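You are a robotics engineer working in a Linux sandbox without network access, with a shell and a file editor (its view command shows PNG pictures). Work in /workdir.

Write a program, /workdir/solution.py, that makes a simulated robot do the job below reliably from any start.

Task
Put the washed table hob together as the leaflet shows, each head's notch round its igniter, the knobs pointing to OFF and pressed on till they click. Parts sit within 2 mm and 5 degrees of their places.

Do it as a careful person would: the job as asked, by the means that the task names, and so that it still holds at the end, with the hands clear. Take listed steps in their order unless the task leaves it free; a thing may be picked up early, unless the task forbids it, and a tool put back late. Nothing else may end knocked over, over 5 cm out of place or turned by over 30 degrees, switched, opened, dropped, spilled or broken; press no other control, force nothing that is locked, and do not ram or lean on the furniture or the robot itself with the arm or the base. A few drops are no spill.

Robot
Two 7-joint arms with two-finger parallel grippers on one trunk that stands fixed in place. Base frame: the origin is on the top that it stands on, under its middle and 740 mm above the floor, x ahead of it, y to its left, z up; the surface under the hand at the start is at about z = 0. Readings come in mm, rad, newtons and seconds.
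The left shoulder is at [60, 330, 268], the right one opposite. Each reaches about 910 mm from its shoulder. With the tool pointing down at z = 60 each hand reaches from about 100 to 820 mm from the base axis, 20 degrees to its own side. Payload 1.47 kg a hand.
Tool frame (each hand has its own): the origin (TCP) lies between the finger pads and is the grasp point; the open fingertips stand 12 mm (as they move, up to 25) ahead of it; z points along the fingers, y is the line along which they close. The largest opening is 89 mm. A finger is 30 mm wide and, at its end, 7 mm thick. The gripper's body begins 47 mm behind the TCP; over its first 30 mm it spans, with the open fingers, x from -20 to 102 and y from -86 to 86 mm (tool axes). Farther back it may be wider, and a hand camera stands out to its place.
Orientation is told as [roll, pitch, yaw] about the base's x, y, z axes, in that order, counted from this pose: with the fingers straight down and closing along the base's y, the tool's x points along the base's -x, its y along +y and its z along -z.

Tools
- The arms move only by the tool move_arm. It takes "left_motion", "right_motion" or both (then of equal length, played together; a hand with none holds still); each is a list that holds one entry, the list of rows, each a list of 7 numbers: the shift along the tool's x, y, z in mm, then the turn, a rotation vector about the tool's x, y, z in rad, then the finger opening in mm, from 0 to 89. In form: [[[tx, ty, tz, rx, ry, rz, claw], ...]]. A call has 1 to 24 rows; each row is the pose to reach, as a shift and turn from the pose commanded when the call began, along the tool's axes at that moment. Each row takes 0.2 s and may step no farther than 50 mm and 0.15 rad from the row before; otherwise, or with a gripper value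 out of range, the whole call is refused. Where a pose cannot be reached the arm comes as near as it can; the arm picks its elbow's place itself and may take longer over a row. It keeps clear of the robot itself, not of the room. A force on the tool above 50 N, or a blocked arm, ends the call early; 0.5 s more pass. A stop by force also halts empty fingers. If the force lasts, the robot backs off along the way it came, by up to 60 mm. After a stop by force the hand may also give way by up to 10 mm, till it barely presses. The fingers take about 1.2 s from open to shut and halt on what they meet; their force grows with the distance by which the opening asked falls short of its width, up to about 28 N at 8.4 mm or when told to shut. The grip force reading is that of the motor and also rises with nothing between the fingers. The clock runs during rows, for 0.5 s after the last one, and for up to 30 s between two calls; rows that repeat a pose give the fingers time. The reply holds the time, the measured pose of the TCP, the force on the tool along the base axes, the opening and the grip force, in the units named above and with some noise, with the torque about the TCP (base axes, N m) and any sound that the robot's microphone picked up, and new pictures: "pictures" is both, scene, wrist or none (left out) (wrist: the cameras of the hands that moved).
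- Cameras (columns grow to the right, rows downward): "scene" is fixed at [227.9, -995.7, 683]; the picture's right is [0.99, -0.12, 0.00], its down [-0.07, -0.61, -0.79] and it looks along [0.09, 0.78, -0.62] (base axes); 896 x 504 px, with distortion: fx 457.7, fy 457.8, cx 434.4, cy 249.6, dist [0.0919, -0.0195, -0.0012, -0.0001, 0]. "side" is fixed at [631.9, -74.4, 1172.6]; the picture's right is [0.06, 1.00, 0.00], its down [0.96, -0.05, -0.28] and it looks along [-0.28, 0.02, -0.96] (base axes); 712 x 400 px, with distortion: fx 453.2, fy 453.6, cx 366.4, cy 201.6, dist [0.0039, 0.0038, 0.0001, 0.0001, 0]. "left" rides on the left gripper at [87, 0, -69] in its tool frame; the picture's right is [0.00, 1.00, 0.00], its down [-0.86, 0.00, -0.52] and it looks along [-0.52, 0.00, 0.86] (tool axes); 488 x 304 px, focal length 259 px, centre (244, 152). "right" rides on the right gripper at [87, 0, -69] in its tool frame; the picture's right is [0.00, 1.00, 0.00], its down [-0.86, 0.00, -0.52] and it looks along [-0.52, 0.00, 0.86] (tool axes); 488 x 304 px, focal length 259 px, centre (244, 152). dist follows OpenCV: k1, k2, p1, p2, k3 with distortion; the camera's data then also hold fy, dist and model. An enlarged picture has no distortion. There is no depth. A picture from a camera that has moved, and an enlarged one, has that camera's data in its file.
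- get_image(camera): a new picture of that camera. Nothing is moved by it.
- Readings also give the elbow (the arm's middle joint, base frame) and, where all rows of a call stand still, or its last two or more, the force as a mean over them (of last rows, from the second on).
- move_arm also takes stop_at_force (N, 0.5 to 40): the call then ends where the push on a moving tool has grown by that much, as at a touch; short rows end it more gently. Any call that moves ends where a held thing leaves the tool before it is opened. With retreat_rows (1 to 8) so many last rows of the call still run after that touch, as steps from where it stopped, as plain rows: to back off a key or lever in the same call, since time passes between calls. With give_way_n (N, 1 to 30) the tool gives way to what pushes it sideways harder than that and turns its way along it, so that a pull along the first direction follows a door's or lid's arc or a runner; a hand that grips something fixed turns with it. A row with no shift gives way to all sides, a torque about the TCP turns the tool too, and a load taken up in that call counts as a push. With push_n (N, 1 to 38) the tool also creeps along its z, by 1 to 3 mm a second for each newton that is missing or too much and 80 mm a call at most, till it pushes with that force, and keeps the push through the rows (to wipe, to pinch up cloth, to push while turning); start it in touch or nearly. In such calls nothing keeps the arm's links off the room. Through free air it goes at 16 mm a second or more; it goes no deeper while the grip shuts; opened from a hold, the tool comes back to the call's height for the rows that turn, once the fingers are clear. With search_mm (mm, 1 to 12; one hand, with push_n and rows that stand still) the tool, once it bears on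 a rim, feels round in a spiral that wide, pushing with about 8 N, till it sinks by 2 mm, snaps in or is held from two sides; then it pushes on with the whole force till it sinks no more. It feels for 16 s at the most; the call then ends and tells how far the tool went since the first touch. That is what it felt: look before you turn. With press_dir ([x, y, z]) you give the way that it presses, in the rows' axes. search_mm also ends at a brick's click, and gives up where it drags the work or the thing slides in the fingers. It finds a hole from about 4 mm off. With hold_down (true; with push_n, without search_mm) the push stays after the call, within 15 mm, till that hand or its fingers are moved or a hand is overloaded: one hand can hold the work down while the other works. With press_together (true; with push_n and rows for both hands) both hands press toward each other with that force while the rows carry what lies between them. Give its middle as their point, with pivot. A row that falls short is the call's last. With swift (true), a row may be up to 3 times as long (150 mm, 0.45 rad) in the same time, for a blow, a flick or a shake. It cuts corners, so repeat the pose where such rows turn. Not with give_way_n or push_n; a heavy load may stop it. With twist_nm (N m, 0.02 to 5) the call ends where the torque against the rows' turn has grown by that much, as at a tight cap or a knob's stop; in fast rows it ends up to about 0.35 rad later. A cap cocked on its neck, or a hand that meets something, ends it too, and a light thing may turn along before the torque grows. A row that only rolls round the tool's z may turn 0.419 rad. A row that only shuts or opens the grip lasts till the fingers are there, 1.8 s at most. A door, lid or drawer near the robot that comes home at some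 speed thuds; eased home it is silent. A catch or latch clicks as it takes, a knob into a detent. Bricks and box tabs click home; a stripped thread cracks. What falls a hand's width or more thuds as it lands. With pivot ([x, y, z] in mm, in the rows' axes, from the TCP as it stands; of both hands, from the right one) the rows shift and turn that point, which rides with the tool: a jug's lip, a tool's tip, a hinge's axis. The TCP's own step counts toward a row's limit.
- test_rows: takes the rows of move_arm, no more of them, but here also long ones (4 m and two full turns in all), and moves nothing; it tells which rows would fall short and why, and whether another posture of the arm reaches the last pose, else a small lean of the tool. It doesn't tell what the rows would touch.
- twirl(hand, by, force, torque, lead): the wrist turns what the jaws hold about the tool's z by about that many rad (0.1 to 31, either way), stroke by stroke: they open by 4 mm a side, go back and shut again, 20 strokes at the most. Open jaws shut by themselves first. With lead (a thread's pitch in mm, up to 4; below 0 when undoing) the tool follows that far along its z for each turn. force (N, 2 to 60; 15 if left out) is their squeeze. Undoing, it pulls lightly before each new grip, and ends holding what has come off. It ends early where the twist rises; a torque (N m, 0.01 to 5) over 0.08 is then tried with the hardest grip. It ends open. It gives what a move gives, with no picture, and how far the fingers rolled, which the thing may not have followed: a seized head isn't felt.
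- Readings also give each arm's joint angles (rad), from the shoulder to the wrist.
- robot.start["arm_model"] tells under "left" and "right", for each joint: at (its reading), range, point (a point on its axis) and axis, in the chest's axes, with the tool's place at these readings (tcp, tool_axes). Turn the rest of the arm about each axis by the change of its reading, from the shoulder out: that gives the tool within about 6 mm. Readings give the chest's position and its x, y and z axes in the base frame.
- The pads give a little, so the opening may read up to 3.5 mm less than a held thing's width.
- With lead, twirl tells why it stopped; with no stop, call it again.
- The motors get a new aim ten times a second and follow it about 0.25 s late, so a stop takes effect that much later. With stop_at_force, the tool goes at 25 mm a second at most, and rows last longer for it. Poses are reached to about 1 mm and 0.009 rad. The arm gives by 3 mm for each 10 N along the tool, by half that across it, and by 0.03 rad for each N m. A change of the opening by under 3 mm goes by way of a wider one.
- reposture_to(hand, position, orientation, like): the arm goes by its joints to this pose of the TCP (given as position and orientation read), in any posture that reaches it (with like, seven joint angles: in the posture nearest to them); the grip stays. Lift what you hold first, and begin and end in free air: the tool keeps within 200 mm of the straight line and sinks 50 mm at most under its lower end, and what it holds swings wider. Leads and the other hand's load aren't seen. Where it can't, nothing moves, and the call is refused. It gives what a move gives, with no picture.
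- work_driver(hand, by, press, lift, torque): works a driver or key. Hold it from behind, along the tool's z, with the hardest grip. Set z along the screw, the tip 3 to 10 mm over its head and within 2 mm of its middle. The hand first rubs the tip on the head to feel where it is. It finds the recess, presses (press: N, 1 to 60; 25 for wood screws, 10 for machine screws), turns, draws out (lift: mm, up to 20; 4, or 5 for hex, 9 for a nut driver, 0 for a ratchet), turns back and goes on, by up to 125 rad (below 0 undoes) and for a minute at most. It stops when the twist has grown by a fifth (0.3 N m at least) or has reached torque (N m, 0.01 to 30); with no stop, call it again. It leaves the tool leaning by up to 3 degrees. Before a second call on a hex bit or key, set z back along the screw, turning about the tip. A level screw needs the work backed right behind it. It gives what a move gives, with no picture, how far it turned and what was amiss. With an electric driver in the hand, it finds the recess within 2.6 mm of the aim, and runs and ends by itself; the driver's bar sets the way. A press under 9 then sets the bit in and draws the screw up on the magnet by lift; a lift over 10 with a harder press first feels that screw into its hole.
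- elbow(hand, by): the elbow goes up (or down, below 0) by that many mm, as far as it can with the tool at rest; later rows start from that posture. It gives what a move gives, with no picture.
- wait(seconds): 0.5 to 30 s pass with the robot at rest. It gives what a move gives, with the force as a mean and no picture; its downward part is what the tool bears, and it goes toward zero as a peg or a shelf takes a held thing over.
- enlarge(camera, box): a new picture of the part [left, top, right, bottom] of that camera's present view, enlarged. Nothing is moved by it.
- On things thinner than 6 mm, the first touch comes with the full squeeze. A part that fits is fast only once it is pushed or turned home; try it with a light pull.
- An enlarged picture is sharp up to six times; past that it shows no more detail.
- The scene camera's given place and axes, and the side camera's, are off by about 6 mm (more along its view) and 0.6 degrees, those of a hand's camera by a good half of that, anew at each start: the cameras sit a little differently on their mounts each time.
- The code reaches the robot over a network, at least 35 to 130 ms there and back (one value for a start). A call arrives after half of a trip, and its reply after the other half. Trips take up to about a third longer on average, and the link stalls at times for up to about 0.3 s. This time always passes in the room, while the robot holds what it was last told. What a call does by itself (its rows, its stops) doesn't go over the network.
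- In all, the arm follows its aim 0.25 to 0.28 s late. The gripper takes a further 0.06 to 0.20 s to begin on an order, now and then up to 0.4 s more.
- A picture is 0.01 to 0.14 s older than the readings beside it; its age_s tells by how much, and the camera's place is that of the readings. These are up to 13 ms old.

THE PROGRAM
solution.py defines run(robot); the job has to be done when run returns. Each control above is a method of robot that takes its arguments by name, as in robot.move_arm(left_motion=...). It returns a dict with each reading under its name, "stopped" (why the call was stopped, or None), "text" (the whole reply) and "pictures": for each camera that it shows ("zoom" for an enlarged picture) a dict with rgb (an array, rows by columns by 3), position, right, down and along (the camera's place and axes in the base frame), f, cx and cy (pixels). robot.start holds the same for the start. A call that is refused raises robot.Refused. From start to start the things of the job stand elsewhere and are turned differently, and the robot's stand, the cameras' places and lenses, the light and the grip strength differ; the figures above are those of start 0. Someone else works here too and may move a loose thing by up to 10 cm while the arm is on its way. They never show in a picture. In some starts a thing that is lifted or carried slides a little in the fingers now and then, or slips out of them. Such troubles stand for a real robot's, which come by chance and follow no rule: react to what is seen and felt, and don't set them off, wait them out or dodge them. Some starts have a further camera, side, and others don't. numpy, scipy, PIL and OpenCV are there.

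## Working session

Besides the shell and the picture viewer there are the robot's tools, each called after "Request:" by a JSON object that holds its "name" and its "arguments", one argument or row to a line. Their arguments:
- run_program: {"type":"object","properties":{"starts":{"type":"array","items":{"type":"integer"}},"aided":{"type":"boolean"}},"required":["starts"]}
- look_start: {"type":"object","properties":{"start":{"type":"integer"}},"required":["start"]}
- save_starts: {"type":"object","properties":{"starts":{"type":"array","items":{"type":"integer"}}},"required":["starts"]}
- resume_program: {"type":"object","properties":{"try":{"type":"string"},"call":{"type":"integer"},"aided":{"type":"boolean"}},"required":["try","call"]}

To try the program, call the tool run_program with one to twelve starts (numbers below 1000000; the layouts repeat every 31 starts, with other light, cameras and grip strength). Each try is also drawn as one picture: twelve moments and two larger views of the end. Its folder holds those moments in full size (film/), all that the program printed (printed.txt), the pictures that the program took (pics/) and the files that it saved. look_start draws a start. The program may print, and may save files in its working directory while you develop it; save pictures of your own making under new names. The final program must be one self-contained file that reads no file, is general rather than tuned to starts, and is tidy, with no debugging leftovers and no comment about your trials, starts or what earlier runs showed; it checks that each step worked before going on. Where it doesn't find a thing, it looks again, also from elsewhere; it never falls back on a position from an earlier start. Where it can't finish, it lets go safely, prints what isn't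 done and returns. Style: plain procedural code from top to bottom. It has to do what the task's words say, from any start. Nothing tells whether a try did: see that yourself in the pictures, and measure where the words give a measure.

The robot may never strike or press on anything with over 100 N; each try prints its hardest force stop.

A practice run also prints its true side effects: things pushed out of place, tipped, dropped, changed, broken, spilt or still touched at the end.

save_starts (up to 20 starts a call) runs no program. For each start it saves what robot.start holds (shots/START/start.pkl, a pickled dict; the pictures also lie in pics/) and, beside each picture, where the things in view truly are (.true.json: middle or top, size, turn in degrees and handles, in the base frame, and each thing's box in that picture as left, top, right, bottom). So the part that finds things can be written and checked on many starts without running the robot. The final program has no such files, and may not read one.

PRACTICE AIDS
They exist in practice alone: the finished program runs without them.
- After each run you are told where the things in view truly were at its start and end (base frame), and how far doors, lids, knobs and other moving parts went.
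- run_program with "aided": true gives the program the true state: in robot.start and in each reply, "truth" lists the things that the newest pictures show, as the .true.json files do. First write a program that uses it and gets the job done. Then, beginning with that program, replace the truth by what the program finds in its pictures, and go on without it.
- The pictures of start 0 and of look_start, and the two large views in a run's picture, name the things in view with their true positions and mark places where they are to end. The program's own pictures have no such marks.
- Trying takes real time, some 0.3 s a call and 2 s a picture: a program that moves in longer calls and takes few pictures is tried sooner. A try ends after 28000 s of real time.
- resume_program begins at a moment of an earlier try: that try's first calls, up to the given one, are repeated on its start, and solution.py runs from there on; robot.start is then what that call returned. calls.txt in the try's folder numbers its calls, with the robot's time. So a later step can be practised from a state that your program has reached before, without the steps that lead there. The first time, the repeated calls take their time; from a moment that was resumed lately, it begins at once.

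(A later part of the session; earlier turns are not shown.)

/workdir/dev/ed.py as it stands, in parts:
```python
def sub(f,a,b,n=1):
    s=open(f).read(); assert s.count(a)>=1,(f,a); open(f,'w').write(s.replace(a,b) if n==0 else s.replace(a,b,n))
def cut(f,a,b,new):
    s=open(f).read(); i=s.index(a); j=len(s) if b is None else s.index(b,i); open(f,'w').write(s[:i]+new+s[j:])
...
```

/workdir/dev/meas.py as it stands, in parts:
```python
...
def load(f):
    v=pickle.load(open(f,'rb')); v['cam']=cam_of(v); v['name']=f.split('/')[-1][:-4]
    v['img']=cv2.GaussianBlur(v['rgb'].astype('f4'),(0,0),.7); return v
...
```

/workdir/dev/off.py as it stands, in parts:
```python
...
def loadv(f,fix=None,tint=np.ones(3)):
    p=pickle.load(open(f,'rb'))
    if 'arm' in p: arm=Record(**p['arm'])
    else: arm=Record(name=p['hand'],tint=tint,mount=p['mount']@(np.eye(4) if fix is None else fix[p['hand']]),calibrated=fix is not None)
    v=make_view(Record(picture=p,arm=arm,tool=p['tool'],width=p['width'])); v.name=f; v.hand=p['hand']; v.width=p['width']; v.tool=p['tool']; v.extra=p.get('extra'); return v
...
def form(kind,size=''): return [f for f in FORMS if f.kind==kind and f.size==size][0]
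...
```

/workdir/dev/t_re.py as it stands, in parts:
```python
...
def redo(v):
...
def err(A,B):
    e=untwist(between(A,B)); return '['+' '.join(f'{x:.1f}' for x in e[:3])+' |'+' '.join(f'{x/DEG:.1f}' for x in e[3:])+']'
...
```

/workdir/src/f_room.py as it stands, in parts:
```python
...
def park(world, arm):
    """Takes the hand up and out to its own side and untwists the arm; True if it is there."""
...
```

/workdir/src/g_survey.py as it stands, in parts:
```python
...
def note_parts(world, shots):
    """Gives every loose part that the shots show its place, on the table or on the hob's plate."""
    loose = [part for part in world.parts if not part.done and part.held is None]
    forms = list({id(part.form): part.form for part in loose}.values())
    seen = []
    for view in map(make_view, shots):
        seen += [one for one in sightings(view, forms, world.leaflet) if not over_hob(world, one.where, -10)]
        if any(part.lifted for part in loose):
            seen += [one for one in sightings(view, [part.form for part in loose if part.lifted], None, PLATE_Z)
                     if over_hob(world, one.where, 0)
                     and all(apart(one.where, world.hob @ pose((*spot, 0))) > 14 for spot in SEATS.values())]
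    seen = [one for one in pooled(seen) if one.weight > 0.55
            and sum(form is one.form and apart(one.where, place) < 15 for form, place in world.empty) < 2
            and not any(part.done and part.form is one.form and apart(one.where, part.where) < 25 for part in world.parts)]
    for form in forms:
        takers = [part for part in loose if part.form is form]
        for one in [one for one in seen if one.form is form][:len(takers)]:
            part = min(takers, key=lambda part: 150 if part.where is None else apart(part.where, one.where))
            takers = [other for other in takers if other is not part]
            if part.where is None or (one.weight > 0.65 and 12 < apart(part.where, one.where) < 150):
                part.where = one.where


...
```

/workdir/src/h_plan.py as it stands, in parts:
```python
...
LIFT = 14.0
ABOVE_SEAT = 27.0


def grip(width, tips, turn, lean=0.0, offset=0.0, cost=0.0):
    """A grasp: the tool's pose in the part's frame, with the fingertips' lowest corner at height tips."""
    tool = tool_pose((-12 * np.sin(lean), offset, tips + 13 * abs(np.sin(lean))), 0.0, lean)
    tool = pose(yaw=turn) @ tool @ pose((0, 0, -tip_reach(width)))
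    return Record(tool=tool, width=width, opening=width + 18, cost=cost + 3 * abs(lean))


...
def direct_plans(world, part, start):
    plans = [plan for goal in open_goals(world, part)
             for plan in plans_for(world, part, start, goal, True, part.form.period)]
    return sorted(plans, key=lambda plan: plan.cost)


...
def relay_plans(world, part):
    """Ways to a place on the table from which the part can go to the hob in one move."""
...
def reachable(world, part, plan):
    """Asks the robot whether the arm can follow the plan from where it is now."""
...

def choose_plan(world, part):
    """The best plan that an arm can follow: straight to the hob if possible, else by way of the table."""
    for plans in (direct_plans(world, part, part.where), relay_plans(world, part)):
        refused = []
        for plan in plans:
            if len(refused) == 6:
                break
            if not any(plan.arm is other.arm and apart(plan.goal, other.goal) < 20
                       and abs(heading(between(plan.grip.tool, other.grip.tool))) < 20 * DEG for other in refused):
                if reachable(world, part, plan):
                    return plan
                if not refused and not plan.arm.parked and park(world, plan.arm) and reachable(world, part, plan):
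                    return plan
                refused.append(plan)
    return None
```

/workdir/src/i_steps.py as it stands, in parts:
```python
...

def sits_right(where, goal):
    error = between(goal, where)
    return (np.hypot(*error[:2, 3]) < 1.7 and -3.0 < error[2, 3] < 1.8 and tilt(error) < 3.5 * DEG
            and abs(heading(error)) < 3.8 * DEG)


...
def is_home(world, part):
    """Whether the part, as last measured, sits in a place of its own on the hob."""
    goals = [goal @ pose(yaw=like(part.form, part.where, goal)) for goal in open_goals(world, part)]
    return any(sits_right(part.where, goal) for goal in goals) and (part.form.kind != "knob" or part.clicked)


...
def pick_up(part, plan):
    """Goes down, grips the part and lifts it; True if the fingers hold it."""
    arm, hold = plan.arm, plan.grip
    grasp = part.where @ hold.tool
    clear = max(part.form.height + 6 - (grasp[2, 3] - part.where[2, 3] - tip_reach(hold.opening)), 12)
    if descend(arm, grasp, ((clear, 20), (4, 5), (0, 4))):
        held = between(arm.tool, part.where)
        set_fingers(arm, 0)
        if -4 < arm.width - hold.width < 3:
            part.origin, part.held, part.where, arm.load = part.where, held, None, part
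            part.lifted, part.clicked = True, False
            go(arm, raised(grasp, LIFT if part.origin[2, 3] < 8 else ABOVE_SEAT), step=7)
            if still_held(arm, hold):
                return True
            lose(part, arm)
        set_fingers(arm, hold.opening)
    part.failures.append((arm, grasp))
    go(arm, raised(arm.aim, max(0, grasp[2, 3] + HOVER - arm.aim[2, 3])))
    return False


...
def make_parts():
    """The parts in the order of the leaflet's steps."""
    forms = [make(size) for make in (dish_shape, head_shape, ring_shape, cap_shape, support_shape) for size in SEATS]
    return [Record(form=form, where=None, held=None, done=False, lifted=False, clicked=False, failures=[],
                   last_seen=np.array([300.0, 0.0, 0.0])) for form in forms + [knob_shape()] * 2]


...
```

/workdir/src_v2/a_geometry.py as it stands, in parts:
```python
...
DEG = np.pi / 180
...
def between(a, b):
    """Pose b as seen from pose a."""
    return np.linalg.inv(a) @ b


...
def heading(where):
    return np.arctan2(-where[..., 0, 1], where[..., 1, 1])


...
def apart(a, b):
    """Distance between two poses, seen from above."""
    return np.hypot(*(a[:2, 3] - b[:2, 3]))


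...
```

```bash
cd /workdir; cat dev/hooks.py dev/build.sh dev/ed.py; cat dev/off.py dev/t_plan.py dev/t_re.py; ls runs; ls runs/013_start5 | head -80
```

```text
# ===================== development hooks (not part of the final program) =====================
import pickle as _pk, time as _time, traceback as _tb
_D=Record(n=0,t=0.0,log=open('log.txt','w'),ctx='',world=None,last=None,tr='',bad=0,short=[],slips=0)
def _log(*a):
    _D.log.write(f'{_D.t:6.1f} '+' '.join(str(x) for x in a)+'\n'); _D.log.flush()
def _fmt(T):
    if T is None: return 'None'
    return f'({T[0,3]:.1f},{T[1,3]:.1f},{T[2,3]:.1f} y{heading(T)/DEG:.1f} t{min(tilt(T),np.pi-tilt(T))/DEG:.1f})'
def _err(A,B):
    if A is None or B is None: return 'None'
    e=untwist(between(A,B)); return '['+' '.join(f'{x:.1f}' for x in e[:3])+' |'+' '.join(f'{x/DEG:.1f}' for x in e[3:])+']'
def _wrap(name,after=None,before=None):
    f=globals()[name]
    def g(*a,**k):
        s=before(*a,**k) if before else None
        r=f(*a,**k)
        if after: after(r,s,*a,**k)
        return r
    globals()[name]=g
def _nm(f): return (f.size[:1].upper()+f.kind)
def _readings(r,s,arm,reply):
    _D.t=reply['time_s']
    ex={k:v for k,v in reply.items() if any(w in k for w in('reach','heard','short','felt','search','block','clear'))}
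    st=reply.get('stopped')
    if st and 'as much as was asked' in st: st=None
    if st or ex: _log('   !',arm.name,_fmt(arm.tool),'w',arm.width,'F',arm.force,str(st)[:110],str(ex)[:260])
    if st and 'left the tool' in st: _D.short.append('SLIP:'+_D.ctx)
_wrap('take_readings',_readings)
def _shot(r,s,arm,*a):
    _D.n+=1; p={k:r.picture[k] for k in('rgb','f','cx','cy')}
    p.update(hand=arm.name,tool=r.tool,width=r.width,mount=arm.mount,arm=dict(name=arm.name,mount=arm.mount,tint=arm.tint,calibrated=arm.calibrated),extra=None)
    _D.last=(f's{_D.n:03d}.pkl',p); _pk.dump(p,open(_D.last[0],'wb'))
_wrap('shoot',_shot); _wrap('shoot_close',_shot)
def _tag(**k):
    _D.last[1]['extra']=k; _pk.dump(_D.last[1],open(_D.last[0],'wb'))
def _bf(r,s,*a,**k): _D.fit=r
_wrap('best_fit',_bf)
def _meas(tag):
    def h(r,s,arm,form,guess):
        _tag(tag=tag,kind=form.kind,size=form.size,guess=guess,fit=_D.fit[0],q=_D.fit[1],ok=r is not None)
        _log(' ',tag,_D.last[0],f'q{_D.fit[1]:.2f}',_fmt(r),'vs guess',_err(guess,r if r is not None else _D.fit[0]))
    return h
_wrap('measure_standing',_meas('standing')); _wrap('measure_seated',_meas('seated'))
def _held(r,s,arm,part):
    _tag(tag='held',kind=part.form.kind,size=part.form.size,guess=arm.tool@part.held,fit=_D.fit[0],q=_D.fit[1],ok=r is not None)
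    d='None' if r is None else _err(np.eye(4),pose(-part.held[:3,3])@r@np.linalg.inv(part.held)@pose(part.held[:3,3]))
    _log('  held',_D.last[0],f'q{_D.fit[1]:.2f}','w',arm.width,'slide(tool)',d)
_wrap('measure_held',_held,lambda arm,part:_wide(arm,part))
_wrap('adjust',lambda r,s,world,form,arms,shots,reaches:_log('adjust',[a.name for a in arms],len(shots),f'q{r:.2f}',_fmt(world.hob),*[_err(a.mount0,a.mount) for a in arms]))
def _ma(r,s,*a): r.mount0=r.mount
_wrap('make_arm',_ma)
def _sv(r,s,world):
    _D.world=world; _log('survey',r,'hob',_fmt(world.hob),'leaflet',_fmt(world.leaflet),*[_nm(p.form)+('?' if p.where is None else f'({p.where[0,3]:.0f},{p.where[1,3]:.0f})') for p in world.parts])
_wrap('survey',_sv)
def _plan(r,s,world,part):
    if r is None: return _log(' plan None')
    T=part.where@r.grip.tool; _log(' plan',r.arm.name,'j',np.round(r.arm.joints,1).tolist(),'final' if r.final else 'RELAY',f'cost{r.cost:.1f} w{r.grip.width:.0f}',_fmt(T),f'roll{roll_of(r.arm,T)/DEG:.0f}->',_fmt(r.goal@r.grip.tool),f'roll{roll_of(r.arm,r.goal@r.grip.tool)/DEG:.0f}')
    if not r.final: _D.short.append('relay:'+_D.ctx)
_wrap('choose_plan',_plan)
def _reach(r,s,world,part,plan):
    if not r: _log('   unreachable',plan.arm.name,_fmt(part.where@plan.grip.tool),_D.tr[:200])
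_wrap('reachable',_reach)
def _b(world,part): _D.ctx=_nm(part.form); _log('==',_D.ctx,_fmt(part.where)); _D.picks=0
def _a(r,s,world,part):
    if not r or _D.picks>1: _D.short.append(f'{_D.ctx}:{_D.picks}picks'+('' if r else ':FAILED'))
_wrap('put_on_hob',_a,_b)
def _pu(r,s,part,plan): _D.picks+=1; _log('  pick',r,'w',plan.arm.width,'j',np.round(plan.arm.joints,1).tolist())
_wrap('pick_up',_pu)
_wrap('lower_onto',lambda r,s,arm,part,goal:_log(f'  lowered short {r:.1f}','xy err',(arm.tool@part.held-goal)[:2,3].round(1),'F',arm.force,'w',arm.width,'j',np.round(arm.joints,1).tolist()))
def _pr(r,s,arm,force,**k): _log('  press',force,k,'moved',(arm.tool-s)[:3,3].round(1),'F',arm.force); _D.short.append('press:'+_D.ctx)
_wrap('press',_pr,lambda arm,*a,**k:arm.tool)
def _lf(r,s,world,part,near): _log('  look_for',r,'near',near.round(),_fmt(part.where)); _D.short.append('search:'+_D.ctx)
_wrap('look_for',_lf)
def _rt(r,s,world,arm,goal):
    if not r: _log('   no route',arm.name,_fmt(arm.aim),_fmt(goal),_D.tr[:160]); _D.short.append('noroute:'+_D.ctx)
_wrap('follow_route',_rt)
def _wide(arm,part):
    shoot(arm); _tag(tag='wide',kind=part.form.kind,size=part.form.size,guess=arm.tool@part.held,fit=arm.tool@part.held,q=0,ok=True,hob=_D.world.hob)
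def _rp(r,s,arm,goal): _log('  reposture',arm.name,r,s,np.round(arm.joints,1).tolist()); _D.short.append('repost')
_wrap('reposture',_rp,lambda arm,goal:np.round(arm.joints,1).tolist())
_run=run
def run(robot):
    tr=robot.test_rows
    class R:
        def __getattr__(s,k): return getattr(robot,k)
        def test_rows(s,**k):
            r=tr(**k); _D.tr=r['text']; _D.bad+='every row is in' not in _D.tr
            if _D.bad>120: raise RuntimeError('too many refusals')
            return r
    try: _run(R())
    except Exception: _log(_tb.format_exc()); print(_tb.format_exc()[-700:])
    print(*_D.short[:40],'refusals',_D.bad); _log('END',*_D.short)
#!/bin/bash
# usage: build.sh [final]
cd /workdir; cat src/[a-z]_*.py > solution.py
[ "$1" = final ] || cat dev/hooks.py >> solution.py
python3 -m py_compile solution.py && wc -l solution.py
def sub(f,a,b,n=1):
    s=open(f).read(); assert s.count(a)>=1,(f,a); open(f,'w').write(s.replace(a,b) if n==0 else s.replace(a,b,n))
def cut(f,a,b,new):
    s=open(f).read(); i=s.index(a); j=len(s) if b is None else s.index(b,i); open(f,'w').write(s[:i]+new+s[j:])
A,B,C,D,E_,F,G,H,I=[f'/workdir/src/{n}.py' for n in 'a_geometry b_shapes c_vision d_finding e_arms f_room g_survey h_plan i_steps'.split()]
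HK='/workdir/dev/hooks.py'
import sys,glob,pickle,json,time
sys.path.insert(0,'/workdir/dev')
from mont import mont
src=''.join(open(f).read() for f in sorted(glob.glob('/workdir/src/[a-z]_*.py')))
exec(compile(src,'core','exec'))
def loadv(f,fix=None,tint=np.ones(3)):
    p=pickle.load(open(f,'rb'))
    if 'arm' in p: arm=Record(**p['arm'])
    else: arm=Record(name=p['hand'],tint=tint,mount=p['mount']@(np.eye(4) if fix is None else fix[p['hand']]),calibrated=fix is not None)
    v=make_view(Record(picture=p,arm=arm,tool=p['tool'],width=p['width'])); v.name=f; v.hand=p['hand']; v.width=p['width']; v.tool=p['tool']; v.extra=p.get('extra'); return v
def truth(s):
    T={}
    for f in glob.glob(f'/workdir/shots/{s}/pics/000_*.true.json'):
        for t in json.load(open(f))['things']:
            n=t['name'].split(); kind=n[-1]; size=n[0] if n[0] in('large','small') else ''
            y=t['yaw']*DEG+{'head':-90*DEG,'knob':90*DEG}.get(kind,0); P=pose((*t['centre'][:2],0),y)
            if kind=='body': P=P@pose((0,-11,0)); kind='hob'
            T[(kind,size,tuple(t['centre']))]=P
    return [(k[0],k[1],P) for k,P in T.items()]
FORMS=[f(s) for f in(dish_shape,head_shape,ring_shape,cap_shape,support_shape) for s in('large','small')]+[knob_shape()]
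def form(kind,size=''): return [f for f in FORMS if f.kind==kind and f.size==size][0]
def draw(v,items,scale=2,mask=True):
    im=cv2.resize(np.clip(v.colour,0,255).astype('u1')[:,:,::-1],None,fx=scale,fy=scale,interpolation=cv2.INTER_CUBIC)
    if mask:
        cs,_=cv2.findContours(cv2.resize(v.free,None,fx=scale,fy=scale,interpolation=cv2.INTER_NEAREST),cv2.RETR_LIST,cv2.CHAIN_APPROX_NONE); cv2.drawContours(im,cs,-1,(255,0,255),1)
    for f,P in items:
        E=f.edges[in_sight(f,f.edges[:,:3],between(P,v.camera)[:3,3])]
        for q in project(v,placed(P,E[:,:3])):
            if abs(q).max()<3000: cv2.circle(im,tuple(np.round(((q+.5)*scale-.5)*4).astype(int)),4,(0,255,0),-1,cv2.LINE_AA,2)
    return im
FIX0={h:twist(np.r_[c[:3],np.array(c[3:])/200]) for h,c in dict(left=(-1.03,2.25,-5.22,-0.5,0.96,0.66),right=(-1.55,-2.51,-0.43,0.93,-0.45,-1.51)).items()}
from off import *
WAYS=[]
def mkworld(s):
    T=truth(s); arms=[Record(name=n,side=k,shoulder=np.array([60,330.*k,268]),parked=False,aim=tool_pose((300,300*k,300),np.pi),load=None,width=89,opening=89,joints=[0]*7) for n,k in(('left',1),('right',-1))]
    w=Record(arms=arms,parts=make_parts(),hob=[P for k,z,P in T if k=='hob'][0],leaflet=([P@pose(yaw=90*DEG) for k,z,P in T if k=='leaflet']+[pose((600,-200,0))])[0],empty=[])
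    for k,z,P in T:
        for p in w.parts:
            if p.where is None and p.form.kind==k and p.form.size==z: p.where=P; break
    ys=[p.where[1,3] for p in w.parts if p.where is not None]; w.table=(min(ys),max(ys)); return w
if __name__=='__main__':
  for s in (map(int,sys.argv[1:]) if sys.argv[1:] else range(31)):
    w=mkworld(s); out=[]; t=time.time()
    for p in w.parts:
        if p.where is None: continue
        for leg in range(2):
            pl=(direct_plans(w,p,p.where) or [next(relay_plans(w,p),None)])[0]
            nm=p.form.size[:1].upper()+p.form.kind
            if pl is None: out.append(f'NOPLAN {nm} {p.where[:2,3]}'); p.where=open_goals(w,p)[0]; break
            a=pl.arm; G=p.where@pl.grip.tool; a.aim=raised(G,LIFT); a.roll=roll_of(a,G); a.width=pl.grip.width; a.opening=0; a.load=p; p.held=np.linalg.inv(pl.grip.tool); w0=p.where; p.where=None
            way=next(routes(w,a,a.aim,raised(pl.goal@pl.grip.tool,ABOVE_SEAT),a.width,a.roll,p,p.held),None); top=max((T@p.held)[2,3] for T in way) if way else -1; WAYS.append((p.form,[T@p.held for T in way or []],height_maps(w,[0],[p],True)[0])); a.load=None; p.held=None
            lean=(np.pi-tilt(G))/DEG
            if not pl.final or lean>1 or pl.cost>2.5 or top>140 or top<0: out.append(f"{'' if pl.final else 'RELAY '}{nm}{w0[:2,3].astype(int).tolist()} {a.name[0]} lean{lean:.0f} c{pl.cost:.1f} top{top:.0f};")
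            p.where=pl.goal
            if pl.final: break
        p.done=True
    print(s,f'{time.time()-t:.0f}s',*out,flush=True)
    if len(sys.argv)==2:
        ims=[]
        for f,way,Hm in WAYS:
            im=cv2.applyColorMap(np.clip(Hm*2,0,255).astype('u1'),cv2.COLORMAP_BONE)
            for T in way: cv2.circle(im,tuple(((T[:2,3]-MAP_CORNER)/CELL).astype(int)),int(f.radius/CELL),(0,255,0) if T[2,3]<25 else (0,200,255) if T[2,3]<100 else (0,0,255),1)
            ims.append(im[100:780,130:470].transpose(1,0,2)[::-1,::-1].copy())
        mont(ims[:12],'/workdir/view/a.png',3,0.72)
# re-run the close measurements offline on saved shots
from off import *
import re
def redo(v):
    e=v.extra; F=form(e['kind'],e['size']); g=sys.modules["off"].__dict__
    g['close_view']=lambda *a: v
    arm=Record(tool=v.tool,width=v.width)
    bf=g['best_fit']; out={}
    def h(*a,**k): out['r']=bf(*a,**k); return out['r']
    g['best_fit']=h
    if e['tag']=='held': r=measure_held(arm,Record(form=F,held=between(v.tool,e['guess']))); r=None if r is None else v.tool@r
    else: r=g['measure_'+e['tag']](arm,F,e['guess'])
    g['best_fit']=bf
    return r,out['r']
def err(A,B):
    e=untwist(between(A,B)); return '['+' '.join(f'{x:.1f}' for x in e[:3])+' |'+' '.join(f'{x/DEG:.1f}' for x in e[3:])+']'
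if __name__=='__main__':
  for f in sorted(glob.glob(sys.argv[1])):
    e=pickle.load(open(f,'rb'))['extra']
    if e and e['tag']!='wide' and re.search(sys.argv[2],e['tag']+' '+e['size']+' '+e['kind']):
        v=loadv(f); t=time.time(); r,(P,q)=redo(v)
        print(f[-20:-4],e['tag'],e['size'][:1],e['kind'],f"q{e['q']:.2f}->{q:.2f}",r is not None,'old',err(e['guess'],e['fit']),'new',err(e['guess'],P),f'{time.time()-t:.1f}s')
003_start1
004_start0
005_start0
006_start0
007_start0
008_start0
008_start1
008_start10
008_start11
008_start2
008_start3
008_start4
008_start5
008_start6
008_start7
008_start8
008_start9
009_start0
010_start0
011_start0
011_start1
011_start3
011_start7
012_start0
012_start1
012_start3
012_start7
013_start1
013_start13
013_start15
013_start2
013_start20
013_start21
013_start28
013_start4
013_start5
013_start6
013_start7
013_start8
calls.txt
film
film.png
log.txt
pics
printed.txt
s001.pkl
s002.pkl
s003.pkl
s004.pkl
s005.pkl
s006.pkl
s007.pkl
s008.pkl
s009.pkl
s010.pkl
s011.pkl
s012.pkl
s013.pkl
s014.pkl
s015.pkl
s016.pkl
s017.pkl
s018.pkl
s019.pkl
s020.pkl
s021.pkl
s022.pkl
s023.pkl
s024.pkl
s025.pkl
s026.pkl
s027.pkl
s028.pkl
s029.pkl
s030.pkl
s031.pkl
s032.pkl
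s033.pkl
s034.pkl
s035.pkl
s036.pkl
s037.pkl
s038.pkl
s039.pkl
s040.pkl
s041.pkl
s042.pkl
s043.pkl
s044.pkl
s045.pkl
s046.pkl
s047.pkl
s048.pkl
s049.pkl
s050.pkl
s051.pkl
s052.pkl
s053.pkl
s054.pkl
s055.pkl
s056.pkl
s057.pkl
s058.pkl
s059.pkl
s060.pkl
s061.pkl
s062.pkl
s063.pkl
s064.pkl
s065.pkl
solution.py
```

```bash
cd /workdir/dev; cat > t_re2.py <<'E'
from t_re import *
for f in sorted(glob.glob(sys.argv[1])):
    e=pickle.load(open(f,'rb'))['extra']
    if e and e['tag']=='seated':
        v=loadv(f); r,(P,q)=redo(v)
        if r is None or not sits_right(r,e['guess']): print(f[-20:-4],e['size'][:1],e['kind'],f"q{q:.2f}",'None' if r is None else err(e['guess'],r),'raw',err(e['guess'],P))
E
time python3 t_re2.py '../runs/013*/s*.pkl'
```

```text
/013_start1/s034 l dish q0.81 [-0.8 -0.5 -0.0 |0.0 -0.0 -5.0] raw [-1.1 -0.8 -0.6 |0.3 -0.0 0.0]
013_start13/s034 l dish q0.78 [-0.0 -0.4 -0.0 |0.0 0.0 -6.3] raw [0.2 -1.0 -0.9 |0.0 0.3 -0.1]
013_start15/s038 l dish q0.78 [0.5 0.2 -0.0 |0.0 -0.0 -4.8] raw [0.1 0.4 -0.8 |0.1 -0.0 0.0]
013_start15/s044 s dish q0.79 [0.3 -0.2 -0.0 |-0.0 -0.0 5.9] raw [0.3 0.3 -0.8 |-0.1 -0.4 -0.0]
013_start15/s082 s support q0.69 [-0.4 1.7 -0.0 |0.0 -0.0 0.0] raw [-0.5 1.8 -0.1 |0.4 -0.0 -0.1]
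/013_start2/s034 l dish q0.83 [-0.5 0.7 -0.0 |0.0 0.0 -4.9] raw [-0.6 1.3 -0.8 |0.1 0.1 0.1]
/013_start2/s038 s dish q0.81 [0.7 -1.1 -0.0 |-0.0 -0.0 -5.0] raw [0.3 -0.8 -0.7 |-0.2 0.1 -0.0]
013_start20/s038 s dish q0.78 [0.5 -0.3 -0.0 |-0.0 -0.0 4.1] raw [0.4 -0.8 -0.8 |-0.3 -0.1 -0.0]
013_start21/s034 l dish q0.81 [1.0 0.5 -0.0 |-0.0 0.0 4.3] raw [1.1 0.1 -0.6 |-0.1 0.0 -0.0]
013_start28/s058 l cap q0.80 [-1.7 -0.4 -3.6 |1.9 5.4 -0.1] raw [-1.7 -0.4 -3.6 |1.9 5.4 0.6]
013_start28/s059 l cap q0.97 [1.4 -0.1 3.6 |-1.2 -5.4 -0.1] raw [1.4 -0.1 3.6 |-1.2 -5.4 -0.1]
/013_start4/s034 l dish q0.77 [-0.8 -0.0 -0.0 |-0.0 0.0 4.3] raw [-1.3 -0.2 -0.8 |-0.0 0.1 0.0]
/013_start6/s038 s dish q0.81 [0.2 0.8 -0.0 |0.0 0.0 -6.8] raw [-0.6 0.8 -1.3 |0.3 0.1 -0.0]
real	0m48.877s
user	0m46.687s
sys	0m1.683s
```

```bash
cd /workdir/dev; time python3 t_plan.py
```

```text
0 5s Scap[214, 364] l lean19 c1.0 top115;
1 5s Shead[481, -153] r lean0 c10.9 top92; knob[7, 114] l lean0 c2.8 top92; knob[54, -522] r lean10 c3.6 top93;
2 4s Shead[322, 266] r lean10 c2.0 top93; Sring[217, -349] r lean19 c1.6 top109; Scap[187, 339] l lean19 c1.4 top115;
3 4s Lhead[140, -87] l lean19 c2.4 top93; Sring[78, -243] r lean27 c2.5 top109; Lcap[316, -387] r lean19 c1.4 top115;
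4 4s Lring[167, 299] l lean27 c1.7 top109;
5 4s Sdish[197, -296] r lean0 c2.8 top92; Lhead[233, -419] r lean10 c1.5 top92; Shead[194, 340] l lean27 c5.7 top92; Lcap[624, -328] r lean10 c0.9 top115; Scap[100, 181] l lean19 c1.4 top115;
6 4s Lhead[455, -162] l lean10 c2.1 top92; Shead[422, 740] l lean10 c2.5 top93; Sring[105, -38] r lean27 c2.5 top113; Lcap[582, -149] l lean10 c0.7 top115;
7 4s Lhead[423, -698] r lean10 c1.7 top92; Shead[624, 22] r lean10 c11.9 top140; Lcap[604, -525] r lean19 c1.2 top115; Scap[155, 195] l lean19 c2.1 top115;
8 4s Shead[533, 290] l lean10 c2.6 top93; Lcap[153, -506] r lean10 c0.6 top115; knob[112, 229] l lean27 c4.4 top92;
9 4s Shead[530, 63] r lean0 c2.6 top92; Sring[136, -430] r lean19 c1.3 top109; Scap[50, 220] l lean27 c1.7 top115;
10 4s Lhead[543, -477] r lean10 c4.6 top92; Shead[373, 289] l lean10 c1.7 top93; Scap[243, 233] l lean10 c0.7 top115;
11 4s Lhead[303, -307] r lean19 c2.4 top92; Sring[300, -219] r lean10 c0.7 top109; Lcap[585, -294] r lean19 c1.2 top115;
12 3s Shead[496, 301] r lean19 c2.5 top93; Sring[119, -409] r lean27 c2.4 top109; Scap[380, 479] l lean10 c0.6 top115;
13 4s Shead[482, 288] r lean19 c3.5 top93; Lring[599, 40] r lean10 c1.6 top109; Lcap[649, -522] r lean10 c0.7 top115; Scap[14, -137] r lean10 c1.6 top115; knob[517, -280] r lean0 c4.7 top92;
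14 4s Lring[631, 155] l lean19 c2.4 top109; Sring[160, -402] r lean19 c1.5 top109;
15 4s Shead[544, 295] l lean19 c4.0 top92; knob[688, 122] l lean27 c4.8 top92; knob[637, -416] r lean27 c4.1 top131;
16 4s Lcap[703, -272] r lean19 c2.1 top115; knob[126, -223] r lean19 c4.2 top120;
17 3s Shead[301, 408] l lean10 c1.8 top100; Scap[87, 132] l lean10 c0.7 top115;
18 3s Sdish[141, -210] r lean0 c2.6 top92; Lhead[215, -376] r lean19 c3.2 top93; Shead[116, 143] l lean10 c2.1 top93;
19 3s Lhead[168, -253] r lean19 c2.2 top93; Shead[627, 279] l lean10 c2.2 top92; Lring[113, 232] l lean27 c2.4 top109; Sring[173, -337] r lean27 c1.5 top109;
20 3s Lhead[249, -301] r lean10 c0.7 top92; Shead[612, 340] l lean19 c5.3 top93; Lring[35, 161] l lean19 c1.1 top109; knob[639, -204] r lean10 c4.2 top130;
21 4s Shead[476, 675] l lean10 c1.7 top93; Lring[594, 549] l lean10 c0.8 top109; Scap[94, 491] l lean10 c1.0 top115; knob[691, -103] r lean19 c5.3 top130;
22 3s Lhead[214, -363] r lean19 c2.7 top93; Shead[435, 482] l lean0 c2.5 top93; Scap[133, 504] l lean10 c0.6 top115;
23 4s Shead[174, 500] l lean10 c1.7 top92;
24 5s Sring[230, -290] r lean10 c1.1 top109;
25 4s Shead[621, 69] r lean0 c4.0 top93; Scap[95, 222] l lean27 c1.9 top115; knob[527, -502] r lean10 c3.9 top119;
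26 3s Ldish[188, 311] r lean0 c3.3 top92; Lhead[190, -430] r lean19 c2.4 top93; Shead[241, 459] l lean10 c2.6 top93; Sring[41, -146] r lean10 c1.1 top109;
27 4s Lhead[117, 93] l lean0 c3.7 top93; Shead[612, 502] l lean19 c3.1 top92; Lcap[146, -54] l lean10 c0.9 top115;
28 3s Lhead[520, -273] l lean19 c2.7 top92; Shead[200, 312] l lean19 c3.4 top93; Lring[190, 392] l lean19 c1.3 top109; Lcap[529, -367] r lean19 c1.0 top115; knob[567, 320] l lean10 c4.6 top130; knob[201, -285] r lean19 c3.3 top95;
29 4s Sdish[187, -368] l lean0 c5.2 top92; Sring[79, -457] r lean19 c1.2 top109; Scap[197, 301] l lean19 c1.2 top115;
30 4s Lhead[-4, -440] r lean27 c2.2 top93; Shead[405, 223] l lean10 c2.3 top92; Lring[216, 268] l lean10 c0.9 top109; Scap[84, 186] l lean19 c1.5 top115; knob[154, -589] r lean10 c3.6 top92;
real	2m2.922s
user	1m59.715s
sys	0m3.175s
```

```bash
cd /workdir; cat > /tmp/e.py <<'E'
exec(open('/workdir/dev/ed.py').read())
cut(H,'def choose_plan','\n\n\n\n' if False else None,'''def plan_groups(world, part):
    """Roomy plans come before tight ones, and those straight to the hob before those by way of the table."""
    direct = direct_plans(world, part, part.where)
    yield (plan for plan in direct if plan.cost < TIGHT)
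    yield (plan for plan in relay_plans(world, part) if plan.cost < TIGHT)
    yield (plan for plan in direct if plan.cost >= TIGHT)
    yield (plan for plan in relay_plans(world, part) if plan.cost >= TIGHT)


def choose_plan(world, part):
    """The best plan that an arm can follow, or None."""
    for plans in plan_groups(world, part):
        refused = []
        for plan in plans:
            if len(refused) == 5:
                break
            if not any(plan.arm is other.arm and apart(plan.goal, other.goal) < 20
                       and abs(heading(between(plan.grip.tool, other.grip.tool))) < 20 * DEG for other in refused):
                if reachable(world, part, plan):
                    return plan
                if not refused and not plan.arm.parked and park(world, plan.arm) and reachable(world, part, plan):
                    return plan
                refused.append(plan)
    return None


''')
sub(H,'ABOVE_SEAT = 27.0\n','ABOVE_SEAT = 27.0\nTIGHT = 7.0\n')
sub(I,'''def sits_right(where, goal):
    error = between(goal, where)
    return (np.hypot(*error[:2, 3]) < 1.7 and''','''def sits_right(where, goal, play):
    error = between(goal, where)
    return (np.hypot(*error[:2, 3]) < play and''')
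sub(I,'''    return any(sits_right(part.where, goal) for goal in goals) and (part.form.kind != "knob" or part.clicked)''',
'''    play = 1.6 if part.lifts < 3 else 2.0
    return any(sits_right(part.where, goal, play) for goal in goals) and (part.form.kind != "knob" or part.clicked)''')
sub(I,'part.lifted, part.clicked = True, False','part.lifts, part.clicked = part.lifts + 1, False')
sub(I,'lifted=False','lifts=0')
sub(G,'part.lifted','part.lifts',0)
E
python3 /tmp/e.py; dev/build.sh; cd dev; python3 t_plan.py 1 7 5
```

```text
1511 solution.py
1 5s Shead[481, -153] r lean0 c10.9 top92; knob[7, 114] l lean0 c2.8 top92; knob[54, -522] r lean10 c3.6 top93;
7 5s Lhead[423, -698] r lean10 c1.7 top92; Shead[624, 22] r lean10 c11.9 top140; Lcap[604, -525] r lean19 c1.2 top115; Scap[155, 195] l lean19 c2.1 top115;
5 5s Sdish[197, -296] r lean0 c2.8 top92; Lhead[233, -419] r lean10 c1.5 top92; Shead[194, 340] l lean27 c5.7 top92; Lcap[624, -328] r lean10 c0.9 top115; Scap[100, 181] l lean19 c1.4 top115;
```

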